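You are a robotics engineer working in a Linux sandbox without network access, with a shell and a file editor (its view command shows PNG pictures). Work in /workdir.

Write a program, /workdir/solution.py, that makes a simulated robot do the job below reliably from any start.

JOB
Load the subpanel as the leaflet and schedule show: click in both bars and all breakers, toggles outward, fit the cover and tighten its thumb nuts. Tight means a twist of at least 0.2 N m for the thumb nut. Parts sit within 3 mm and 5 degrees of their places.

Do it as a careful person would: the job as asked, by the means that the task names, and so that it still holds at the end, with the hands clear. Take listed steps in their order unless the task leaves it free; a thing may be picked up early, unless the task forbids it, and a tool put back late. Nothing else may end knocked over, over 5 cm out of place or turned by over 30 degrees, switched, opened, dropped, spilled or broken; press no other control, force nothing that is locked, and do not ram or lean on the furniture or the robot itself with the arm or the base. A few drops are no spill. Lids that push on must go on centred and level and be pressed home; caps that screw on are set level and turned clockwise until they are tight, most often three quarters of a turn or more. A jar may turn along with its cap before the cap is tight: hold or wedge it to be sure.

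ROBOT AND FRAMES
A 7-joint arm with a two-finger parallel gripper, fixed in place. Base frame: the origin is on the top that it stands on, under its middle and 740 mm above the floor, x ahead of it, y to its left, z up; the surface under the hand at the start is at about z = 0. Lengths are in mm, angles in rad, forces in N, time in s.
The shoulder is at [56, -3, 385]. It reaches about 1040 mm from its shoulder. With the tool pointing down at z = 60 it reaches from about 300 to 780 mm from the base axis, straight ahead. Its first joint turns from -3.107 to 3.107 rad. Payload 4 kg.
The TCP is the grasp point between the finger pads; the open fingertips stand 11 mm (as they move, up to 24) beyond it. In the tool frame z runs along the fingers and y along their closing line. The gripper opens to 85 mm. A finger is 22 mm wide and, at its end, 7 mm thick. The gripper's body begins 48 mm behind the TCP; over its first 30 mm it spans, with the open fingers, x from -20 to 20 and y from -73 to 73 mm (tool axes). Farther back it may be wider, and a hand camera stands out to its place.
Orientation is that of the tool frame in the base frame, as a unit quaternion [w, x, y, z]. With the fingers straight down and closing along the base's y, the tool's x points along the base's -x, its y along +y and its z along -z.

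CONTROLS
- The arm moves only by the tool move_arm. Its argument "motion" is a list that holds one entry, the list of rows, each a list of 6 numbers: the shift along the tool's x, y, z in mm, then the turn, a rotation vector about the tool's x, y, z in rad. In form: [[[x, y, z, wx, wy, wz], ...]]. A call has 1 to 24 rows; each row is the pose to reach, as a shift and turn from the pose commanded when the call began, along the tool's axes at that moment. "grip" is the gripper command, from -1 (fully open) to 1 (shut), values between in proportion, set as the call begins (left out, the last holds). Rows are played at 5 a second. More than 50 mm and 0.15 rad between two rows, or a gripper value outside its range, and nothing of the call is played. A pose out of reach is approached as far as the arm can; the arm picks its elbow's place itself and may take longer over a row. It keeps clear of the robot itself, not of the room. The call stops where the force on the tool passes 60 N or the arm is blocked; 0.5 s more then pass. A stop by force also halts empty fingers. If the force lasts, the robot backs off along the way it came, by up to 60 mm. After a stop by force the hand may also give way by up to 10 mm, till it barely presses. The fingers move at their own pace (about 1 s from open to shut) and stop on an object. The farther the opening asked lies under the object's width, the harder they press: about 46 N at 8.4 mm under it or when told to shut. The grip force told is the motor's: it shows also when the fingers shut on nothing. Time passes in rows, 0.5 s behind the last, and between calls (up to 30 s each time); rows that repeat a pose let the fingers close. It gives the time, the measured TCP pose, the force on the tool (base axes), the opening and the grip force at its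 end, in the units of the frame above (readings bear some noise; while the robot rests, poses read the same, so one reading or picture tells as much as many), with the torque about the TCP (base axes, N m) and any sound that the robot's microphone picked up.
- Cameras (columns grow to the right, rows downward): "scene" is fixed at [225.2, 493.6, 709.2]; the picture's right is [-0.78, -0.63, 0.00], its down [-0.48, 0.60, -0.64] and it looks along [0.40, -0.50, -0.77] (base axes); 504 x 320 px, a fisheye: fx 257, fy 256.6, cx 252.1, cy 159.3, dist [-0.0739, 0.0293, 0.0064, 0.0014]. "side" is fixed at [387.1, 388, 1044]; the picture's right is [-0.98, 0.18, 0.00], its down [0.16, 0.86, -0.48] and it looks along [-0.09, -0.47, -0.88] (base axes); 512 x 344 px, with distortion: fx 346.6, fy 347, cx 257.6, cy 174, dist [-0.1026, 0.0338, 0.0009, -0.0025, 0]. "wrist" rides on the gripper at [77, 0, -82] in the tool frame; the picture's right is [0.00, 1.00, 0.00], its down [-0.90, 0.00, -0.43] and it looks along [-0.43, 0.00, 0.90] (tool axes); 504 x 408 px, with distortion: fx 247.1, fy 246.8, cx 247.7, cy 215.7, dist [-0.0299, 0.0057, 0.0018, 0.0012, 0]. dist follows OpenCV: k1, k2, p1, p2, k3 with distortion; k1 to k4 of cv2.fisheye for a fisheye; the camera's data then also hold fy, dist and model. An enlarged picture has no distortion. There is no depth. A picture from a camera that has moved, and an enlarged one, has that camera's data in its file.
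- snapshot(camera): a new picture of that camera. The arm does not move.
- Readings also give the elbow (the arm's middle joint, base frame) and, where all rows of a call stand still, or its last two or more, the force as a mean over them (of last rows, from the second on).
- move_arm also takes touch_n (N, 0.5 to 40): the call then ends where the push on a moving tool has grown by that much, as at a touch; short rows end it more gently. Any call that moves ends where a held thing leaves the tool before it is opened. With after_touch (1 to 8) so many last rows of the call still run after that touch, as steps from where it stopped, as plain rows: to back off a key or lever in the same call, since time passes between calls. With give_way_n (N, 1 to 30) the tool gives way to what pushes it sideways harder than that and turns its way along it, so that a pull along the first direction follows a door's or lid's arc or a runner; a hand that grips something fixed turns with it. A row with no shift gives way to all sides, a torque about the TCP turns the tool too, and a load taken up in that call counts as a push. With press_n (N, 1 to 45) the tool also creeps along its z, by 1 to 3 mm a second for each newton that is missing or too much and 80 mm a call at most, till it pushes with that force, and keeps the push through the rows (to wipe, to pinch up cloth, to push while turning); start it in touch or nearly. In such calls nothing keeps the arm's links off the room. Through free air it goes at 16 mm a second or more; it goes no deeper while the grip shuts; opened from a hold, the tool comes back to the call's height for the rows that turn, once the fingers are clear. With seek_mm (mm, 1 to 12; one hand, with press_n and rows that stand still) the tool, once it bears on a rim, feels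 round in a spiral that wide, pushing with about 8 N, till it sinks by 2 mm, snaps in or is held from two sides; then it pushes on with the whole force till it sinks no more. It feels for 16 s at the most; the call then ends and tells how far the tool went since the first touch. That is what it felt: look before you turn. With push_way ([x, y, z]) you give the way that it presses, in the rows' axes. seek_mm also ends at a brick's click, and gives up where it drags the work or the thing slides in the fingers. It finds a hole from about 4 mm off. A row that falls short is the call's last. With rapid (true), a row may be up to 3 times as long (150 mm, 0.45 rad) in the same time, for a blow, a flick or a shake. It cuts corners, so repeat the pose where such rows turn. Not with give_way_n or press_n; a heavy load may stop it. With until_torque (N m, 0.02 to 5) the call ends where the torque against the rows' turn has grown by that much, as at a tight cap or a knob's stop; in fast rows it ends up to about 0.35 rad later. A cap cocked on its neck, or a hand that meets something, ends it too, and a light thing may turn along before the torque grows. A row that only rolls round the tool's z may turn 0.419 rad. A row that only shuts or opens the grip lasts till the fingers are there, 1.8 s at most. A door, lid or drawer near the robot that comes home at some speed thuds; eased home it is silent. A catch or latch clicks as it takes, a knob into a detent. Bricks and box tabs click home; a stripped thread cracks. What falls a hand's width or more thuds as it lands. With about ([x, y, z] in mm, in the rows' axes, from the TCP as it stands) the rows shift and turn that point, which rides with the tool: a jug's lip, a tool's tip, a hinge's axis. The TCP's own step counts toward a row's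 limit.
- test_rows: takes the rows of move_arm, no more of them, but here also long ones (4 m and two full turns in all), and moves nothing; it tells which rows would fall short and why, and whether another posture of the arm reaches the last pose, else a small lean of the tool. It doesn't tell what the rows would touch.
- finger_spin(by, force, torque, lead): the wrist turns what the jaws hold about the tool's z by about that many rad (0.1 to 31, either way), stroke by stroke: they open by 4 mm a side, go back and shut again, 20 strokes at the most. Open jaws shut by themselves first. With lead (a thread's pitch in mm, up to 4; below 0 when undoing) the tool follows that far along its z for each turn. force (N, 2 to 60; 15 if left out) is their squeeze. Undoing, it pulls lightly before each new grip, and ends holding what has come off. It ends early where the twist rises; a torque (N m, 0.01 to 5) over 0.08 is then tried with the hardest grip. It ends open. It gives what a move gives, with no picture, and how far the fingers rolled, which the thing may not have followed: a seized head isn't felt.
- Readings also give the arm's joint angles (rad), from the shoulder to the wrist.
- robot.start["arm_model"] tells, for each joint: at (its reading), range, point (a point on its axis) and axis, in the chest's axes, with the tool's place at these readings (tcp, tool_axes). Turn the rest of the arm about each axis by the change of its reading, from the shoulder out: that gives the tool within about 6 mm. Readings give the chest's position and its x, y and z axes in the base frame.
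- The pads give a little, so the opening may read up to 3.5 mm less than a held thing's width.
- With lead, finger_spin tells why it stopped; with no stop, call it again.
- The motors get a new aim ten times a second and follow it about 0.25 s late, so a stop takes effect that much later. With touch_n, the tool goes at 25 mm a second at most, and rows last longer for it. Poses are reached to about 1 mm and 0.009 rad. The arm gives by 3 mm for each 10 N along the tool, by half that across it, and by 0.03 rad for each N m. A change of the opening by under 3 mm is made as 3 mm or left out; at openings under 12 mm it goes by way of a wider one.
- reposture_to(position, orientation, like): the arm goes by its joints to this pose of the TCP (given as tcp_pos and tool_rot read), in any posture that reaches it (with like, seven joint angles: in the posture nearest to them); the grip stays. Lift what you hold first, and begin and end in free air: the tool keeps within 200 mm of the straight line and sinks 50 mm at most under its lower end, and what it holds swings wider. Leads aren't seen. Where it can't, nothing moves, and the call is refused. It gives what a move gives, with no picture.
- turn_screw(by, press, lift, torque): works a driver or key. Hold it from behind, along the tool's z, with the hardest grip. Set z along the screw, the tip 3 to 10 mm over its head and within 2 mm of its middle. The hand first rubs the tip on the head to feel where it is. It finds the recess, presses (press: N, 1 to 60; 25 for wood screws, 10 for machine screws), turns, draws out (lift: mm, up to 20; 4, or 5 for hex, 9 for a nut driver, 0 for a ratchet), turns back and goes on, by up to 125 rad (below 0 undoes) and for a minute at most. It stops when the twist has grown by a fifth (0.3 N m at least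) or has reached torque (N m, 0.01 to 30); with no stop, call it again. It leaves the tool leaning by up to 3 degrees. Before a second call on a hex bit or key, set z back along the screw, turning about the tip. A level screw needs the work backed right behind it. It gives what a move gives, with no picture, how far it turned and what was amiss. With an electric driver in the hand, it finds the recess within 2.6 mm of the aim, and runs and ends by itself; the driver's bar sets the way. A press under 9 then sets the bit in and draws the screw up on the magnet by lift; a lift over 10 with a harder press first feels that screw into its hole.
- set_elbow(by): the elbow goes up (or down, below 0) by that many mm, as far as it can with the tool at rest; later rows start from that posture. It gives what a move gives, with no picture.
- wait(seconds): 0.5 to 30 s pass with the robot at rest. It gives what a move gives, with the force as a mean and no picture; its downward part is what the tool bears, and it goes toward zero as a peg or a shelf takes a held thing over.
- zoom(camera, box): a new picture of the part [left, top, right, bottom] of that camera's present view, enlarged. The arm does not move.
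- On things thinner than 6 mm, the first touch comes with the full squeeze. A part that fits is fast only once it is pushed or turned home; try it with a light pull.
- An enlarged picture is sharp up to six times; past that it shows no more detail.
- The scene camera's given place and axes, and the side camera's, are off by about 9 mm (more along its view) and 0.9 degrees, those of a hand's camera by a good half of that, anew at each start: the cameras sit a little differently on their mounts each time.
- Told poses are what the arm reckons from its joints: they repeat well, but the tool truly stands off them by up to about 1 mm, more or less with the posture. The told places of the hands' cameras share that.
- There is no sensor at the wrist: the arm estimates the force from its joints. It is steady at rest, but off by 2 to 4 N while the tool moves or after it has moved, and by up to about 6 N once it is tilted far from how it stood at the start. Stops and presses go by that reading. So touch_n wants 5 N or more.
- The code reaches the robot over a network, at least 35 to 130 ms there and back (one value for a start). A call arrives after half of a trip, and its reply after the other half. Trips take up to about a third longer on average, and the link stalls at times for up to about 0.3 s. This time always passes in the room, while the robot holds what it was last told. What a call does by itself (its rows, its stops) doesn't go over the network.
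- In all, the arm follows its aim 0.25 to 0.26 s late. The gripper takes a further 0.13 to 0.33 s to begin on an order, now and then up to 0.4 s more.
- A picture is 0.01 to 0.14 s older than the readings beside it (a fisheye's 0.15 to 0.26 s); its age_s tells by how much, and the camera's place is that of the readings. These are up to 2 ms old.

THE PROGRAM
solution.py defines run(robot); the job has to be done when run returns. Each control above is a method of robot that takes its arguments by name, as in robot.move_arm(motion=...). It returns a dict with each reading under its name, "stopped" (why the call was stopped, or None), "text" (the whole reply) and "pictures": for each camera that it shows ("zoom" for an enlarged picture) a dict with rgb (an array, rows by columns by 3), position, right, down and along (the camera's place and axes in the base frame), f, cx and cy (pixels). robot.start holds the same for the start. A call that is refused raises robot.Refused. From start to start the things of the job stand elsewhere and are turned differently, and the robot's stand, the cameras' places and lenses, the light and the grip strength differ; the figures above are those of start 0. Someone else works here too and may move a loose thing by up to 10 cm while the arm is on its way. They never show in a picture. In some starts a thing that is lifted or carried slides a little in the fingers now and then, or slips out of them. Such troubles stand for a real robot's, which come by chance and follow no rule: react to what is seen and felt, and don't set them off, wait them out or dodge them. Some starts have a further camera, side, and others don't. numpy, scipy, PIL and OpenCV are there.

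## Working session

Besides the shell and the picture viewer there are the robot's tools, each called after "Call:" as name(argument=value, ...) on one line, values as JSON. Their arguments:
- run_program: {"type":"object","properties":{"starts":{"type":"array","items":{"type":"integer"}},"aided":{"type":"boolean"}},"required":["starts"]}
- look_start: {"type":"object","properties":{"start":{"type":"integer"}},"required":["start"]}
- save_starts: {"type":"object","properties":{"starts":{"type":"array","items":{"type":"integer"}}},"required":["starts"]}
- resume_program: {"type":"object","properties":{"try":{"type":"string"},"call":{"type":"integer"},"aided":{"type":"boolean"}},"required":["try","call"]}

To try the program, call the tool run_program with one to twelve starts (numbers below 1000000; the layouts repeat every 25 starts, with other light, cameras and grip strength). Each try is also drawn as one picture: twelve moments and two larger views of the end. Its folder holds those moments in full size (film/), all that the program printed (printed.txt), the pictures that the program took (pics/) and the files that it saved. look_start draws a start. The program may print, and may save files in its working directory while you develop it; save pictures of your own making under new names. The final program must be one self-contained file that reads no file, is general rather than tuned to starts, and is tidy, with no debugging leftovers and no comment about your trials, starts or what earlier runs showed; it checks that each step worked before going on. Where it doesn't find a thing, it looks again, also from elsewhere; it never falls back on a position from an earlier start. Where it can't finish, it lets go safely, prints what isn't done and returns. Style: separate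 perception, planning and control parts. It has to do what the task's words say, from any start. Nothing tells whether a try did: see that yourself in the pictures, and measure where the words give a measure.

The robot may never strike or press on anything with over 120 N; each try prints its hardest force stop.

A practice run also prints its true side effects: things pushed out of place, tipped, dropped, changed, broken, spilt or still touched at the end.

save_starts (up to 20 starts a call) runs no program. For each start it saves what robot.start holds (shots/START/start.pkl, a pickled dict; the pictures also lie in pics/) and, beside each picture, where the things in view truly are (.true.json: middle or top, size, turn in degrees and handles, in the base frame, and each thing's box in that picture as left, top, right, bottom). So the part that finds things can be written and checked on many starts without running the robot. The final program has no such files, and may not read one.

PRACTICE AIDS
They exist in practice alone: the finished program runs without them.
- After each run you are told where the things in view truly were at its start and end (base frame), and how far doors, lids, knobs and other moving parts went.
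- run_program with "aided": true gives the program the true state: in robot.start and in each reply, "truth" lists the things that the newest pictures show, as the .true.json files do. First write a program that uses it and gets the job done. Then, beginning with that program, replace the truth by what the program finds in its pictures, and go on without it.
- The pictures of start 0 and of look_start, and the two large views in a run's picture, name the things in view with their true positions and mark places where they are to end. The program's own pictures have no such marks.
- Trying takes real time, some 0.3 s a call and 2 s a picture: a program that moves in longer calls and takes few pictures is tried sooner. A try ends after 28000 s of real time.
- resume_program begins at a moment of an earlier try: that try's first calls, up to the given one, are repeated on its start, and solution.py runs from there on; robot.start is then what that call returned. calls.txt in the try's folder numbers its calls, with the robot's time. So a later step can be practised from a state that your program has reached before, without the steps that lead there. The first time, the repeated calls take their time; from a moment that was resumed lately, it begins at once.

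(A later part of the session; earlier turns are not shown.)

```bash
cd /workdir && ls && cat src/a_geometry.py src/b_things.py
```

```text
data
dev
pics
runs
shots
solution.py
src
start0
tmp
"""Loads the subpanel: both bars, twelve breakers, the cover and its two thumb nuts.

The file has five parts: geometry, the job's things, perception, planning and control.
Lengths are in mm. A pose is a 4 x 4 matrix in the base frame unless said otherwise.
"""
import itertools
from dataclasses import dataclass, field
from functools import lru_cache

import cv2
import numpy as np
from scipy.optimize import linear_sum_assignment
from scipy.spatial.transform import Rotation

# ======================================================================================
# Geometry
# ======================================================================================

X, Y, Z = np.eye(3)


def unit(v):
    v = np.asarray(v, float)
    return v / (np.linalg.norm(v, axis=-1, keepdims=True) + 1e-12)


def shift(*offset):
    pose = np.eye(4)
    pose[:3, 3] = np.ravel(offset)
    return pose


def twist(rotvec):
    pose = np.eye(4)
    pose[:3, :3] = cv2.Rodrigues(np.asarray(rotvec, float))[0]
    return pose


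def turn(axis, degrees):
    return twist(unit(axis) * np.radians(degrees))


def frame(origin, x_axis, z_axis):
    """The pose with this z axis whose x axis is as near to the given one as can be."""
    z = unit(z_axis)
    x = unit(x_axis - z * np.dot(x_axis, z))
    pose = shift(origin)
    pose[:3, :3] = np.column_stack([x, np.cross(z, x), z])
    return pose


def about(point, motion):
    """The motion carried out about a point instead of the origin."""
    return shift(point) @ motion @ shift(-np.asarray(point))


def inverse(pose):
    return np.linalg.inv(pose)


def apply(pose, points):
    return np.asarray(points, float) @ pose[:3, :3].T + pose[:3, 3]


def rotvec(pose):
    return Rotation.from_matrix(pose[..., :3, :3]).as_rotvec()


def difference(a, b):
    """Distance (mm) and angle (degrees) between two poses."""
    return np.linalg.norm(a[:3, 3] - b[:3, 3]), np.degrees(np.linalg.norm(rotvec(inverse(a) @ b)))


def blend(a, b, share):
    pose = a @ twist(share * rotvec(inverse(a) @ b))
    pose[:3, 3] = a[:3, 3] + share * (b[:3, 3] - a[:3, 3])
    return pose


def heading(degrees):
    return np.array([np.cos(np.radians(degrees)), np.sin(np.radians(degrees)), 0.0])


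def bearing(v):
    return np.degrees(np.arctan2(v[1], v[0]))


CUBE = np.array(list(itertools.product((-1.0, 1.0), repeat=3)))


class Boxes:
    """A solid made of boxes, each with its middle, half sizes and axes."""

    def __init__(self, middle=(), half=(), axes=None):
        self.middle = np.reshape(middle, (-1, 3)).astype(float)
        self.half = np.reshape(half, (-1, 3)).astype(float)
        self.axes = np.tile(np.eye(3), (len(self), 1, 1)) if axes is None else axes

    def __len__(self):
        return len(self.middle)

    def __getitem__(self, which):
        return Boxes(self.middle[which], self.half[which], self.axes[which].reshape(-1, 3, 3))

    def __add__(self, other):
        return Boxes(np.vstack([self.middle, other.middle]), np.vstack([self.half, other.half]),
                     np.vstack([self.axes, other.axes]))

    def at(self, pose):
        return Boxes(apply(pose, self.middle), self.half, pose[:3, :3] @ self.axes)

    def grown(self, margin):
        return Boxes(self.middle, self.half + margin, self.axes)

    def corners(self):
        offsets = (CUBE * self.half[:, None]) @ self.axes.transpose(0, 2, 1)
        return (self.middle[:, None] + offsets).reshape(-1, 3)

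    def local(self, points):
        """Points (p, 3) in each box's own frame: (boxes, p, 3)."""
        return (points - self.middle[:, None]) @ self.axes

    def distance(self, points):
        """Distance of each point from each box: (boxes, p)."""
        return np.linalg.norm(np.maximum(abs(self.local(points)) - self.half[:, None], 0), axis=2)

    def hide(self, points, eye):
        """Tells for each point whether the solid lies between it and the eye."""
        start = self.local(points)
        way = self.local(eye[None]) - start
        way[abs(way) < 1e-9] = 1e-9
        centre, spread = -start / way, self.half[:, None] / abs(way)
        enter, leave = (centre - spread).max(2), (centre + spread).min(2)
        return ((enter < leave) & (leave > 0) & (enter < 1)).any(0)

    def gaps(self, poses, other, enough=30.0):
        """Gap of this solid at each pose to another solid, up to `enough`; below 0 they overlap."""
        poses = np.reshape(poses, (-1, 4, 4))
        result = np.full(len(poses), float(enough))
        middle = self.middle @ poses[:, :3, :3].transpose(0, 2, 1) + poses[:, None, :3, 3]
        reach = np.linalg.norm(self.half, axis=1) + enough
        low, high = (middle - reach[:, None]).min((0, 1)), (middle + reach[:, None]).max((0, 1))
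        extent = (abs(other.axes) @ other.half[:, :, None])[..., 0]
        other = other[((other.middle + extent > low) & (other.middle - extent < high)).all(1)]
        if not len(other):
            return result
        near = other.distance(middle.reshape(-1, 3)).reshape(len(other), len(poses), -1) < reach
        j, n, i = np.nonzero(near)
        back = other.axes[j].transpose(0, 2, 1)
        offset = (back @ (middle[n, i] - other.middle[j])[..., None])[..., 0]
        axes = back @ poses[n, :3, :3] @ self.axes[i]
        np.minimum.at(result, n, separation(offset, axes, self.half[i], other.half[j], enough))
        return result


def separation(offset, axes, half, fixed_half, enough):
    """Separating-axis gap of pairs of boxes; the first is given in the frame of the second."""
    size = abs(axes)
    gap = np.maximum(
        (abs(offset) - fixed_half - np.einsum('nij,nj->ni', size, half)).max(1),
        (abs(np.einsum('nij,ni->nj', axes, offset)) - half - np.einsum('nij,ni->nj', size, fixed_half)).max(1))
    close = gap < enough
    t, r, s, a, b = offset[close, :, None], axes[close], size[close], fixed_half[close, :, None], half[close, None]
    p, q = [1, 2, 0], [2, 0, 1]
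    crossed = (abs(t[:, q] * r[:, p] - t[:, p] * r[:, q]) - a[:, p] * s[:, q] - a[:, q] * s[:, p]
               - b[:, :, p] * s[:, :, q] - b[:, :, q] * s[:, :, p])
    sine = np.sqrt(np.maximum(1 - r * r, 1e-9))
    gap[close] = np.maximum(gap[close], np.where(sine > 0.05, crossed / sine, -np.inf).max((1, 2)))
    return gap


def box(x, y, z):
    """One box from its three spans; a single number stands for a span about zero."""
    spans = np.array([(-s, s) if np.isscalar(s) else s for s in (x, y, z)], float)
    return Boxes(spans.mean(1), abs(spans[:, 1] - spans[:, 0]) / 2)


def solid(*parts):
    return sum(parts, Boxes())


def mirrored(boxes, axis):
    """The solid together with its mirror image across the plane normal to an axis."""
    flip = np.diag(1 - 2 * axis)
    return boxes + Boxes(boxes.middle @ flip, boxes.half, flip @ boxes.axes @ flip)


# ======================================================================================
# The robot's and the job's things
# ======================================================================================

FULL_OPENING = 85.0
CAMERA_ON_TOOL = frame([77, 0, -82], Y, np.array([-0.4317, 0, 0.902]))


def fingertip(opening):
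    """How far the fingertips stand beyond the TCP: they swing forward as they close."""
    return np.sqrt(57.5 ** 2 - (opening / 2 - 5.5) ** 2) - 33.2


def link(a, b, half_width, half_thickness):
    """A finger link between two (y, z) points of the tool frame."""
    a, b = np.array([0, *a]), np.array([0, *b])
    return box(half_width, half_thickness, np.linalg.norm(b - a) / 2).at(frame((a + b) / 2, X, b - a))


@lru_cache(maxsize=None)
def fingers(opening):
    pad, tip = opening / 2, fingertip(opening)
    return mirrored(solid(
        box(11, (pad, pad + 7.5), (tip - 20, tip)),
        box(11, (pad, pad + 10), (tip - 38, tip - 20)),
        box(14, (pad + 1, pad + 15), (tip - 52, tip - 37)),
        link((pad + 8, tip - 42), (pad + 30, tip - 51), 14, 7),
        link((13, -78), (pad + 8, tip - 44), 20, 6),
        box(14, (25, max(pad + 31, 62)), (-95, tip - 50))), Y)


@lru_cache(maxsize=None)
def hand(opening):
    """Fingers, palm, camera and wrist in the tool frame."""
    return fingers(opening) + solid(box(30, 38, (-90, -64)), box(39, 39, (-150, -90)), box(42, 42, (-350, -150)),
                                    box((35, 102), 26, (-135, -70)), box((35, 85), 46, (-185, -145)))


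class Shape:
    """A solid with points along the edges that a camera can see on it."""

    def __init__(self, body, step, bevel=0.0, rings=(), drawn=None):
        self.body = body
        self.drawn = body if drawn is None else drawn
        corners = body.corners()
        self.low, self.high = corners.min(0), corners.max(0)
        self.middle, self.radius = (self.low + self.high) / 2, np.linalg.norm(self.high - self.low) / 2
        rows = [self.box_edges(step, bevel)] + [self.ring_edge(step, *ring) for ring in rings]
        self.sharp, self.points, self.tangents = (np.vstack(column) for column in zip(*rows))

    def box_edges(self, step, bevel):
        rows = []
        for middle, half, axes in zip(self.drawn.middle, self.drawn.half, self.drawn.axes):
            for along, s, t in itertools.product(range(3), (-1, 1), (-1, 1)):
                count = int(2 * (half[along] - 1) / step + 0.6)
                u, v = s * axes[:, along - 1], t * axes[:, along - 2]
                for k in range(count):
                    run = (half[along] - 1) * ((2 * k + 1) / count - 1)
                    rows.append([middle + run * axes[:, along] + half[along - 1] * u + half[along - 2] * v,
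                                 axes[:, along], u, v])
        point, tangent, u, v = np.reshape(rows, (-1, 4, 3)).transpose(1, 0, 2)
        filled = sum((self.drawn.distance(point + 0.2 * (s * u + t * v)) == 0).any(0).astype(int)
                     for s, t in itertools.product((-1, 1), (-1, 1)))
        rounded = point - bevel * (u + v) * (filled == 1)[:, None]
        keep = filled % 2 == 1
        return point[keep], rounded[keep], tangent[keep]

    @staticmethod
    def ring_edge(step, middle, radius):
        angle = np.linspace(0, 2 * np.pi, max(8, int(2 * np.pi * radius / step)), endpoint=False)
        point = middle + radius * np.column_stack([np.cos(angle), np.sin(angle), 0 * angle])
        return point, point, np.column_stack([-np.sin(angle), np.cos(angle), 0 * angle])


# The panel's frame: x to the right, y to the back where the lugs are, origin under its middle.
PITCH, COLUMN, SLOT_FLOOR = 25.4, 41.5, 14.0
BAR_COLUMN, BAR_FLOOR = 113.0, 38.0
STUD, STUD_TOP, COVER_SEAT = 107.0, 84.0, 66.0


def bar_holder(x, half_length):
    lips = mirrored(mirrored(box((7.7, 10.2), (20, half_length + 3.1), (BAR_FLOOR, 41.7)), X)
                    + box(7.7, (half_length + 0.7, half_length + 3.1), (BAR_FLOOR, 41.7)), Y)
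    return (box(10.2, half_length + 3.1, (4, BAR_FLOOR)) + lips).at(shift(x, 0, 0))


def panel_shape():
    walls = mirrored(box((142.3, 144.8), 124.8, (4, 65.6)), X) + mirrored(box(142.3, (122.3, 124.8), (4, 65.6)), Y)
    slots = solid(box(84, 91, (4, SLOT_FLOOR)), mirrored(box((80.3, 84), 90, (SLOT_FLOOR, 21.4)), X),
                  *[box(80.3, (k * PITCH - 1, k * PITCH + 1), (SLOT_FLOOR, 18.8)) for k in np.arange(-3.5, 4)],
                  box(2.4, 89.5, (SLOT_FLOOR, 25.4)))
    body = solid(box(144.8, 124.8, (0, 4)), walls, slots, bar_holder(-BAR_COLUMN, 70), bar_holder(BAR_COLUMN, 45),
                 mirrored(box((27.3, 52.3), (98, 115), (4, 29)), X))
    studs = mirrored(box(5.5, (STUD - 5.5, STUD + 5.5), (4, COVER_SEAT))
                     + box(2.5, (STUD - 2.5, STUD + 2.5), (COVER_SEAT, STUD_TOP)), Y)
    return Shape(body + studs + mirrored(box((33, 47), (100, 114), (29, 35)), X), step=9, drawn=body)


def cover_shape():
    plate = solid(mirrored(box((64.1, 145), 125, (0, 2)), X), mirrored(box(64.1, (91, 125), (0, 2)), Y),
                  box(19.1, 91, (0, 2)))
    holes = [(np.array([0, side * STUD, 2.0]), 3.9) for side in (-1, 1)]
    return Shape(plate + box(8, 66, (2, 18)), step=8, rings=holes, drawn=plate)


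def breaker_shape(poles):
    """Origin under its middle; the toggle sits toward +x, which is to face outward."""
    half = poles * PITCH / 2 - 0.3
    body = solid(box(38, half - 1.4, (0, 5.4)), box(38, half, (5.4, 44)), box(21, half, (44, 58)),
                 box((1.2, 13.9), half - 4.3, (58, 68)))
    return Shape(body, step=4, bevel=0.35)


def bar_shape(length):
    """Origin under its middle, long along y, the screws on top."""
    body = box(7, length / 2, (0, 17))
    return Shape(body + box(3, length / 2 - 7, (17, 18)), step=4, bevel=0.15, drawn=body)


def nut_shape():
    body = solid(*[box(12.4, 3.4, (0, 14)).at(turn(Z, angle)) for angle in range(0, 180, 30)])
    return Shape(body, step=2.5, drawn=Boxes(), rings=[(14 * Z, 12.7), (0 * Z, 12.7), (14 * Z, 2.5)])


def board_shape(width, start, length, lean, foot):
    """A sheet that leans back from its foot, which is the origin."""
    sheet = box(width / 2, (start, start + length), (-3, 0)).at(turn(X, 90 - lean))
    return Shape(sheet + foot, step=10, drawn=sheet)


PANEL, COVER, NUT = panel_shape(), cover_shape(), nut_shape()
SINGLE, DOUBLE, LONG_BAR, SHORT_BAR = breaker_shape(1), breaker_shape(2), bar_shape(140), bar_shape(90)
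LEAFLET = board_shape(420, 8, 300, 30, box(210, (5, 190), (0, 8)))
SCHEDULE_BOARD = board_shape(220, 15, 300, 25, box(80, (-8, 70), (0, 20)))
STAND = solid(box((-90, 121), (-130, 216), (67, 101)), box(30, 30, (101, 1200)).at(shift(-55, 161, 0)),
              *[box(127, 34, (0, 67)).at(turn(Z, angle)) for angle in range(0, 180, 30)],
              box(50, 50, (101, 440)).at(shift(60, 0, 0)))


def resting(shape, tip):
    """The pose in which the shape, tipped over like this, lies on the table above the origin."""
    corners = apply(tip, shape.body.corners())
    middle = (corners.min(0) + corners.max(0)) / 2
    return shift(-middle[0], -middle[1], -corners[:, 2].min()) @ tip
```

```bash
cd /workdir && cat src/c_vision.py src/d_search.py
```

```text
# ======================================================================================
# Perception: pictures, and fitting a shape's edges to them
# ======================================================================================

class View:
    """A picture of the hand camera, with the place of the camera and of the fingers."""

    def __init__(self, picture, tool, opening, mount=np.eye(4)):
        self.rgb = picture['rgb']
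        self.tone = cv2.GaussianBlur(np.sqrt(self.rgb.astype(np.float32) + 4), (0, 0), 0.7)
        self.size = np.array(self.rgb.shape[1::-1])
        self.focal = np.array([picture['f'], picture.get('fy', picture['f'])], float)
        self.centre = np.array([picture['cx'], picture['cy']], float)
        self.distortion = picture.get('dist', np.zeros(5))
        self.told = frame(picture['position'], np.array(picture['right']), picture['along'])
        self.tool, self.opening = tool, int(round(opening))
        self.fingers = (fingers(self.opening) + box(30, 38, (-90, -64))).at(tool)
        self.remount(mount)

    def remount(self, mount):
        """Takes account of how the camera truly sits on its mount."""
        self.pose = self.told @ mount
        self.eye = self.pose[:3, 3]

    def project(self, points):
        local = (points - self.eye) @ self.pose[:3, :3]
        depth = np.maximum(local[..., 2], 1e-3)
        x, y = np.clip(local[..., 0] / depth, -2, 2), np.clip(local[..., 1] / depth, -2, 2)
        k1, k2, p1, p2, k3 = self.distortion
        r2 = x * x + y * y
        radial = 1 + r2 * (k1 + r2 * (k2 + r2 * k3))
        bent = np.stack([x * radial + 2 * p1 * x * y + p2 * (r2 + 2 * x * x),
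                         y * radial + 2 * p2 * x * y + p1 * (r2 + 2 * y * y)], -1)
        return bent * self.focal + self.centre

    def frames(self, points, border=4):
        pixels = self.project(points)
        return ((pixels > border) & (pixels < self.size - 1 - border)).all(-1)

    def shows(self, points, blockers):
        """Tells which points lie in the picture with neither the fingers nor a blocker before them."""
        shown = self.frames(points)
        if shown.any():
            middle = points[shown].mean(0)
            spread = np.linalg.norm(points[shown] - middle, axis=1).max()
            sight = np.linspace(middle, self.eye, int(np.linalg.norm(self.eye - middle) / 30) + 2)
            blockers = self.fingers.grown(1.5) + blockers
            near = blockers[blockers.distance(sight).min(1) < spread + 15]
            shown[shown] = ~near.hide(points[shown], self.eye)
        return shown

    def sample(self, image, pixels):
        flat = pixels.reshape(len(pixels), -1, 2).astype(np.float32)
        values = cv2.remap(image, flat, None, cv2.INTER_LINEAR, borderMode=cv2.BORDER_REPLICATE)
        return values.reshape(pixels.shape[:-1] + image.shape[2:])


@dataclass
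class Edges:
    """What pictures show across a shape's edges: per edge point, the nearest steps in colour."""
    point: np.ndarray
    across: np.ndarray
    pixel: np.ndarray
    offset: np.ndarray
    strength: np.ndarray

    @staticmethod
    def joined(parts):
        return Edges(*(np.concatenate(column) for column in zip(*(vars(part).values() for part in parts))))

    def match(self, moved, spread):
        """Offset and weight of the step that suits each point best once it has moved across."""
        spread = np.maximum(spread, 0.7 * self.pixel)[:, None]
        weight = self.strength * np.exp(-0.5 * ((self.offset - moved[..., None]) / spread) ** 2)
        best = weight.argmax(-1)
        return self.offset[np.arange(len(self.point)), best], weight.max(-1)

    def slopes(self, pivot):
        """How far each point moves across its edge for a shift, and a turn about the pivot."""
        return np.hstack([self.across, np.cross(self.point - pivot, self.across)])


def find_edges(shape, pose, view, reach, blockers):
    """Looks for colour steps within `reach` of each visible edge point; None if there are few."""
    eye = apply(inverse(pose), view.eye)
    facing = np.linalg.norm(np.cross(unit(shape.points - eye), shape.tangents), axis=1) > 0.3
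    seen = facing & view.frames(apply(pose, shape.points))
    seen[seen] = ~shape.body.grown(-0.15).hide(shape.sharp[seen], eye)
    seen[seen] = view.shows(apply(pose, shape.points[seen]), blockers)
    if seen.sum() < 6:
        return None
    point, tangent = apply(pose, shape.points[seen]), shape.tangents[seen] @ pose[:3, :3].T
    across = unit(np.cross(point - view.eye, tangent))
    at = view.project(point)
    along = unit(view.project(point + 0.5 * tangent) - at)
    normal = along[:, ::-1] * [-1, 1]
    per_mm = ((view.project(point + 0.5 * across) - at) * normal).sum(1) * 2
    normal, pixel = normal * np.sign(per_mm)[:, None], 1 / abs(per_mm)
    span = int(np.clip(reach / np.median(pixel), 2, 60)) + 2
    run = np.arange(-span, span + 0.1, 0.5)
    grid = (at[:, None, None] + run[:, None, None] * normal[:, None, None]
            + np.array([-1.5, 0, 1.5])[:, None] * along[:, None, None])
    strip = view.sample(view.tone, grid)
    profile = strip.mean(2)
    step = np.linalg.norm(profile[:, 2:] - profile[:, :-2], axis=2)
    askew = np.linalg.norm(strip[:, 2:-2, 2] - strip[:, 2:-2, 0], axis=2) / 3
    before, here, after = step[:, :-2], step[:, 1:-1], step[:, 2:]
    peak = (here > before) & (here >= after)
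    offset = run[2:-2] + 0.25 * (before - after) / np.minimum(before + after - 2 * here, -1e-6)
    clear = np.maximum(here - askew, 0) * peak
    strength = clear ** 2 / (clear ** 2 + 0.3 ** 2)
    order = np.argsort(-strength * (1 - 0.3 * abs(run[2:-2]) / span), axis=1)[:, :5]
    strength = np.pad(np.take_along_axis(strength, order, 1), ((0, 0), (0, 5 - order.shape[1])))
    offset = np.pad(np.take_along_axis(offset * peak, order, 1), ((0, 0), (0, 5 - order.shape[1])))
    return Edges(point, across, pixel, offset * pixel[:, None], strength)


def settle(edges, slopes, spread, start=None, known=0.0):
    """Least squares on the matched steps, drawn ever tighter. The unknowns are scaled so that
    1 is their usual size; `known` is how far they have strayed from their usual value already."""
    change = np.zeros(slopes.shape[1]) if start is None else start
    for width in np.geomspace(max(spread, 0.25), 0.25, 6):
        offset, weight = edges.match(slopes @ change, width)
        weight = weight / (edges.pixel ** 2 + 0.3 ** 2)
        system = slopes.T @ (slopes * weight[:, None]) + np.eye(len(change))
        change = np.linalg.solve(system, slopes.T @ (weight * offset) - known)
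    return change


def scan(edges, slopes, reach):
    """The best of a grid of values of the first three unknowns, and the grid's step in mm."""
    step = max(reach / 5, 0.8 * np.median(edges.pixel))
    ticks = np.arange(-int(reach / step), int(reach / step) + 1) * step
    scale = np.percentile(abs(slopes[:, :3]), 95, axis=0) + 1e-3
    grid = np.array(list(itertools.product(*[ticks[abs(ticks) <= 3 * s] / s for s in scale])))
    some = slice(None, None, len(slopes) // 200 + 1)
    few = Edges(*(column[some] for column in vars(edges).values()))
    votes = few.match(grid @ slopes[some, :3].T, 0.6 * step)[1].mean(1)
    return np.pad(grid[votes.argmax()], (0, slopes.shape[1] - 3)), step


def freedom(shifts, turns):
    """The ways that a thing may move, as columns (shift, turn in rad) of their usual size. The
    first two shifts and the first turn are the ones that are searched widely."""
    columns = [np.r_[v, 0, 0, 0] for v in shifts] + [np.r_[0, 0, 0, np.radians(v)] for v in turns]
    columns.insert(2, columns.pop(len(shifts)))
    return np.column_stack(columns)


FLAT = freedom([10 * X, 10 * Y], [10 * Z])
NEARLY_FLAT = freedom([10 * X, 10 * Y, 0.7 * Z], [10 * Z, 0.2 * X, 0.2 * Y])
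ANY_WAY = freedom([10 * X, 10 * Y, 10 * Z], [10 * Z, 5 * X, 5 * Y])


@dataclass
class Fit:
    pose: np.ndarray
    score: float = 0.0      # the share of the visible edges that the pictures bear out
    seen: float = 0.0       # how many edge points were visible, against all that the shape has


def fit(shape, pose, views, ways, reach, blockers=Boxes()):
    """Moves the shape in the given ways until its edges lie on those of the pictures."""
    result, total = Fit(pose), np.zeros(ways.shape[1])
    for window in [reach] + [w for w in (3.0, 1.2) if w < reach]:
        found = [find_edges(shape, result.pose, view, 1.3 * window, blockers) for view in views]
        if not any(found):
            return Fit(result.pose)
        edges = Edges.joined([part for part in found if part])
        pivot = apply(result.pose, shape.middle)
        slopes = edges.slopes(pivot) @ ways
        start, spread = scan(edges, slopes, window) if window == reach > 1.5 else (None, window / 3)
        change = settle(edges, slopes, spread, start, total)
        total += change
        motion = ways @ change
        result = Fit(shift(motion[:3]) @ about(pivot, twist(motion[3:])) @ result.pose,
                     edges.match(slopes @ change, 0.4)[1].mean(), len(slopes) / len(shape.points))
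    return result


def calibrate(shape, pose, views):
    """Finds how the camera sits on its mount, and the pose of a thing that it saw from several sides."""
    usual = np.r_[[6.0] * 3, [0.012] * 3]
    mount, total = np.eye(4), np.zeros(9)
    for view in views:
        view.remount(mount)
    loose = [fit(shape, fit(shape, pose, [view], FLAT, 22).pose, [view], ANY_WAY, 5) for view in views]
    good = [(view, each.pose) for view, each in zip(views, loose) if each.score > 0.7 * max(f.score for f in loose)]
    for stage in range(4):
        found, slopes = [], []
        for view, own_pose in good:
            edges = find_edges(shape, own_pose if stage == 0 else pose, view, 2.0, Boxes())
            if stage == 0:
                moved = edges.point - apply(pose @ inverse(own_pose), edges.point)
                edges.offset = edges.match(np.zeros(len(moved)), 0.5)[0][:, None] + (moved * edges.across).sum(1)[:, None]
                edges.strength = edges.strength.max(1, keepdims=True)
            on_mount = -edges.slopes(view.eye) @ np.kron(np.eye(2), view.pose[:3, :3]) * usual
            found.append(edges)
            slopes.append(np.hstack([on_mount, edges.slopes(pose[:3, 3]) @ FLAT * 10]))
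        change = settle(Edges.joined(found), np.vstack(slopes), 20 if stage == 0 else 1.0, known=total)
        total += change
        mount = mount @ shift(change[:3] * usual[:3]) @ twist(change[3:6] * usual[3:])
        motion = FLAT @ change[6:] * 10
        pose = shift(motion[:3]) @ about(pose[:3, 3], twist(motion[3:])) @ pose
        for view in views:
            view.remount(mount)
    return mount, fit(shape, pose, views, FLAT, 1.2)


# ======================================================================================
# Perception: searching the table for things
# ======================================================================================

class PlanMap:
    """The edges that several pictures agree on, as seen from straight above, level by level."""
    WAYS = 12

    def __init__(self, views, low, high, cell):
        self.views, self.low, self.cell = views, np.array(low[:2], float), cell
        self.size = ((np.array(high[:2]) - self.low) / cell).astype(int) // 4 * 4
        self.levels = {}

    def layer(self, view, height):
        """Edge directions (as doubled angles) and weights from one picture, laid flat at this height."""
        columns, rows = ((np.arange(n // 4) * 4 + 1.5) * self.cell + start for n, start in zip(self.size, self.low))
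        points = np.stack(np.meshgrid(columns, rows, height), -1)[:, :, 0]
        steepness = unit(view.eye - points)[..., 2]
        usable = view.frames(points, 6) & (steepness > 0.55)
        if not usable.any():
            return 0.0, 0.0
        usable[usable] = ~view.fingers.grown(3).hide(points[usable], view.eye)
        weight = cv2.erode((usable * steepness ** 4).astype(np.float32), np.ones((2, 2)))
        pixels, weight = (cv2.resize(a.astype(np.float32), self.size) for a in (view.project(points), weight))
        per_cell = self.cell * view.focal[0] / (view.eye[2] - height)
        flat = view.sample(cv2.GaussianBlur(view.tone, (0, 0), 0.5 * per_cell), pixels)
        dx, dy = cv2.Sobel(flat, -1, 1, 0, scale=1 / 8), cv2.Sobel(flat, -1, 0, 1, scale=1 / 8)
        xx, yy, xy = (cv2.transform(a * b, np.ones((1, 3))) for a, b in ((dx, dx), (dy, dy), (dx, dy)))
        return np.stack([xx - yy, 2 * xy]) * weight / (xx + yy + 0.45 ** 2), weight

    def level(self, height):
        """For each of the ways an edge may face, how strongly one faces that way in each cell."""
        if height not in self.levels:
            total, weight = np.zeros((2, *self.size[::-1]), np.float32), np.float32(0.1)
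            for view in self.views:
                directions, share = self.layer(view, height)
                total, weight = total + directions, weight + share
            cos, sin = total * 100 / weight
            doubled = 2 * np.pi * np.arange(self.WAYS) / self.WAYS
            self.levels[height] = [np.maximum(cos * float(np.cos(a)) + sin * float(np.sin(a)), -20).astype(np.int16)
                                   for a in doubled]
        return self.levels[height]

    def match(self, shape, rest, count):
        """The most likely poses of a shape that rests like this, by its level upper edges."""
        points, tangents = apply(rest, shape.points), shape.tangents @ rest[:3, :3].T
        use = (abs(tangents[:, 2]) < 0.1) & (points[:, 2] > 1)
        for side in range(0, 360, 90):
            eye = apply(inverse(rest), 5000 * Z + 100 * heading(side))
            use &= ~shape.body.grown(-0.15).hide(shape.sharp + 0.5 * rest[2, :3], eye)
        use = np.flatnonzero(use)[::use.sum() // 70 + 1]
        points, facing = points[use], np.arctan2(tangents[use, 0], -tangents[use, 1])
        levels = [self.level(int(round(z / 8) * 8)) for z in points[:, 2]]
        radius = np.linalg.norm(points[:, :2], axis=1).max()
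        pad = int(radius / self.cell) + 2
        padded = {id(level): [np.pad(image, pad) for image in level] for level in {id(l): l for l in levels}.values()}
        width, depth = self.size
        best, best_yaw = np.zeros((depth, width), np.int16), np.zeros((depth, width), np.float32)
        for yaw in np.linspace(0, 360, int(2 * np.pi * radius / (1.5 * self.cell)), endpoint=False):
            cells = np.rint(apply(turn(Z, yaw), points)[:, :2] / self.cell).astype(int) + pad
            ways = np.rint((facing + np.radians(yaw)) / np.pi * self.WAYS).astype(int) % self.WAYS
            votes = np.zeros_like(best)
            for level, way, (u, v) in zip(levels, ways, cells):
                votes += padded[id(level)][way][v:v + depth, u:u + width]
            best_yaw[votes > best] = yaw
            np.maximum(best, votes, out=best)
        found = []
        for _ in range(count):
            v, u = np.unravel_index(best.argmax(), best.shape)
            if best[v, u] < 12 * len(points):
                break
            pose = shift(*(self.low + self.cell * np.array([u, v])), 0) @ turn(Z, best_yaw[v, u]) @ rest
            found.append(Fit(pose, best[v, u] / 100 / len(points)))
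            cv2.circle(best, (int(u), int(v)), int(max(0.3 * radius, 12) / self.cell), 0, -1)
        return found


def best_views(views, shape, pose, blockers, count=3):
    """The pictures that show most of a thing, and most sharply."""
    probes = apply(pose, shape.points[::len(shape.points) // 24 + 1]) + 0.5 * Z
    middle = probes.mean(0)
    worth = np.array([view.shows(probes, blockers).mean() ** 2 * view.focal[0] / np.linalg.norm(view.eye - middle)
                      for view in views])
    return [views[i] for i in np.argsort(-worth)[:count] if worth[i] > 0.15 * worth.max()]
```

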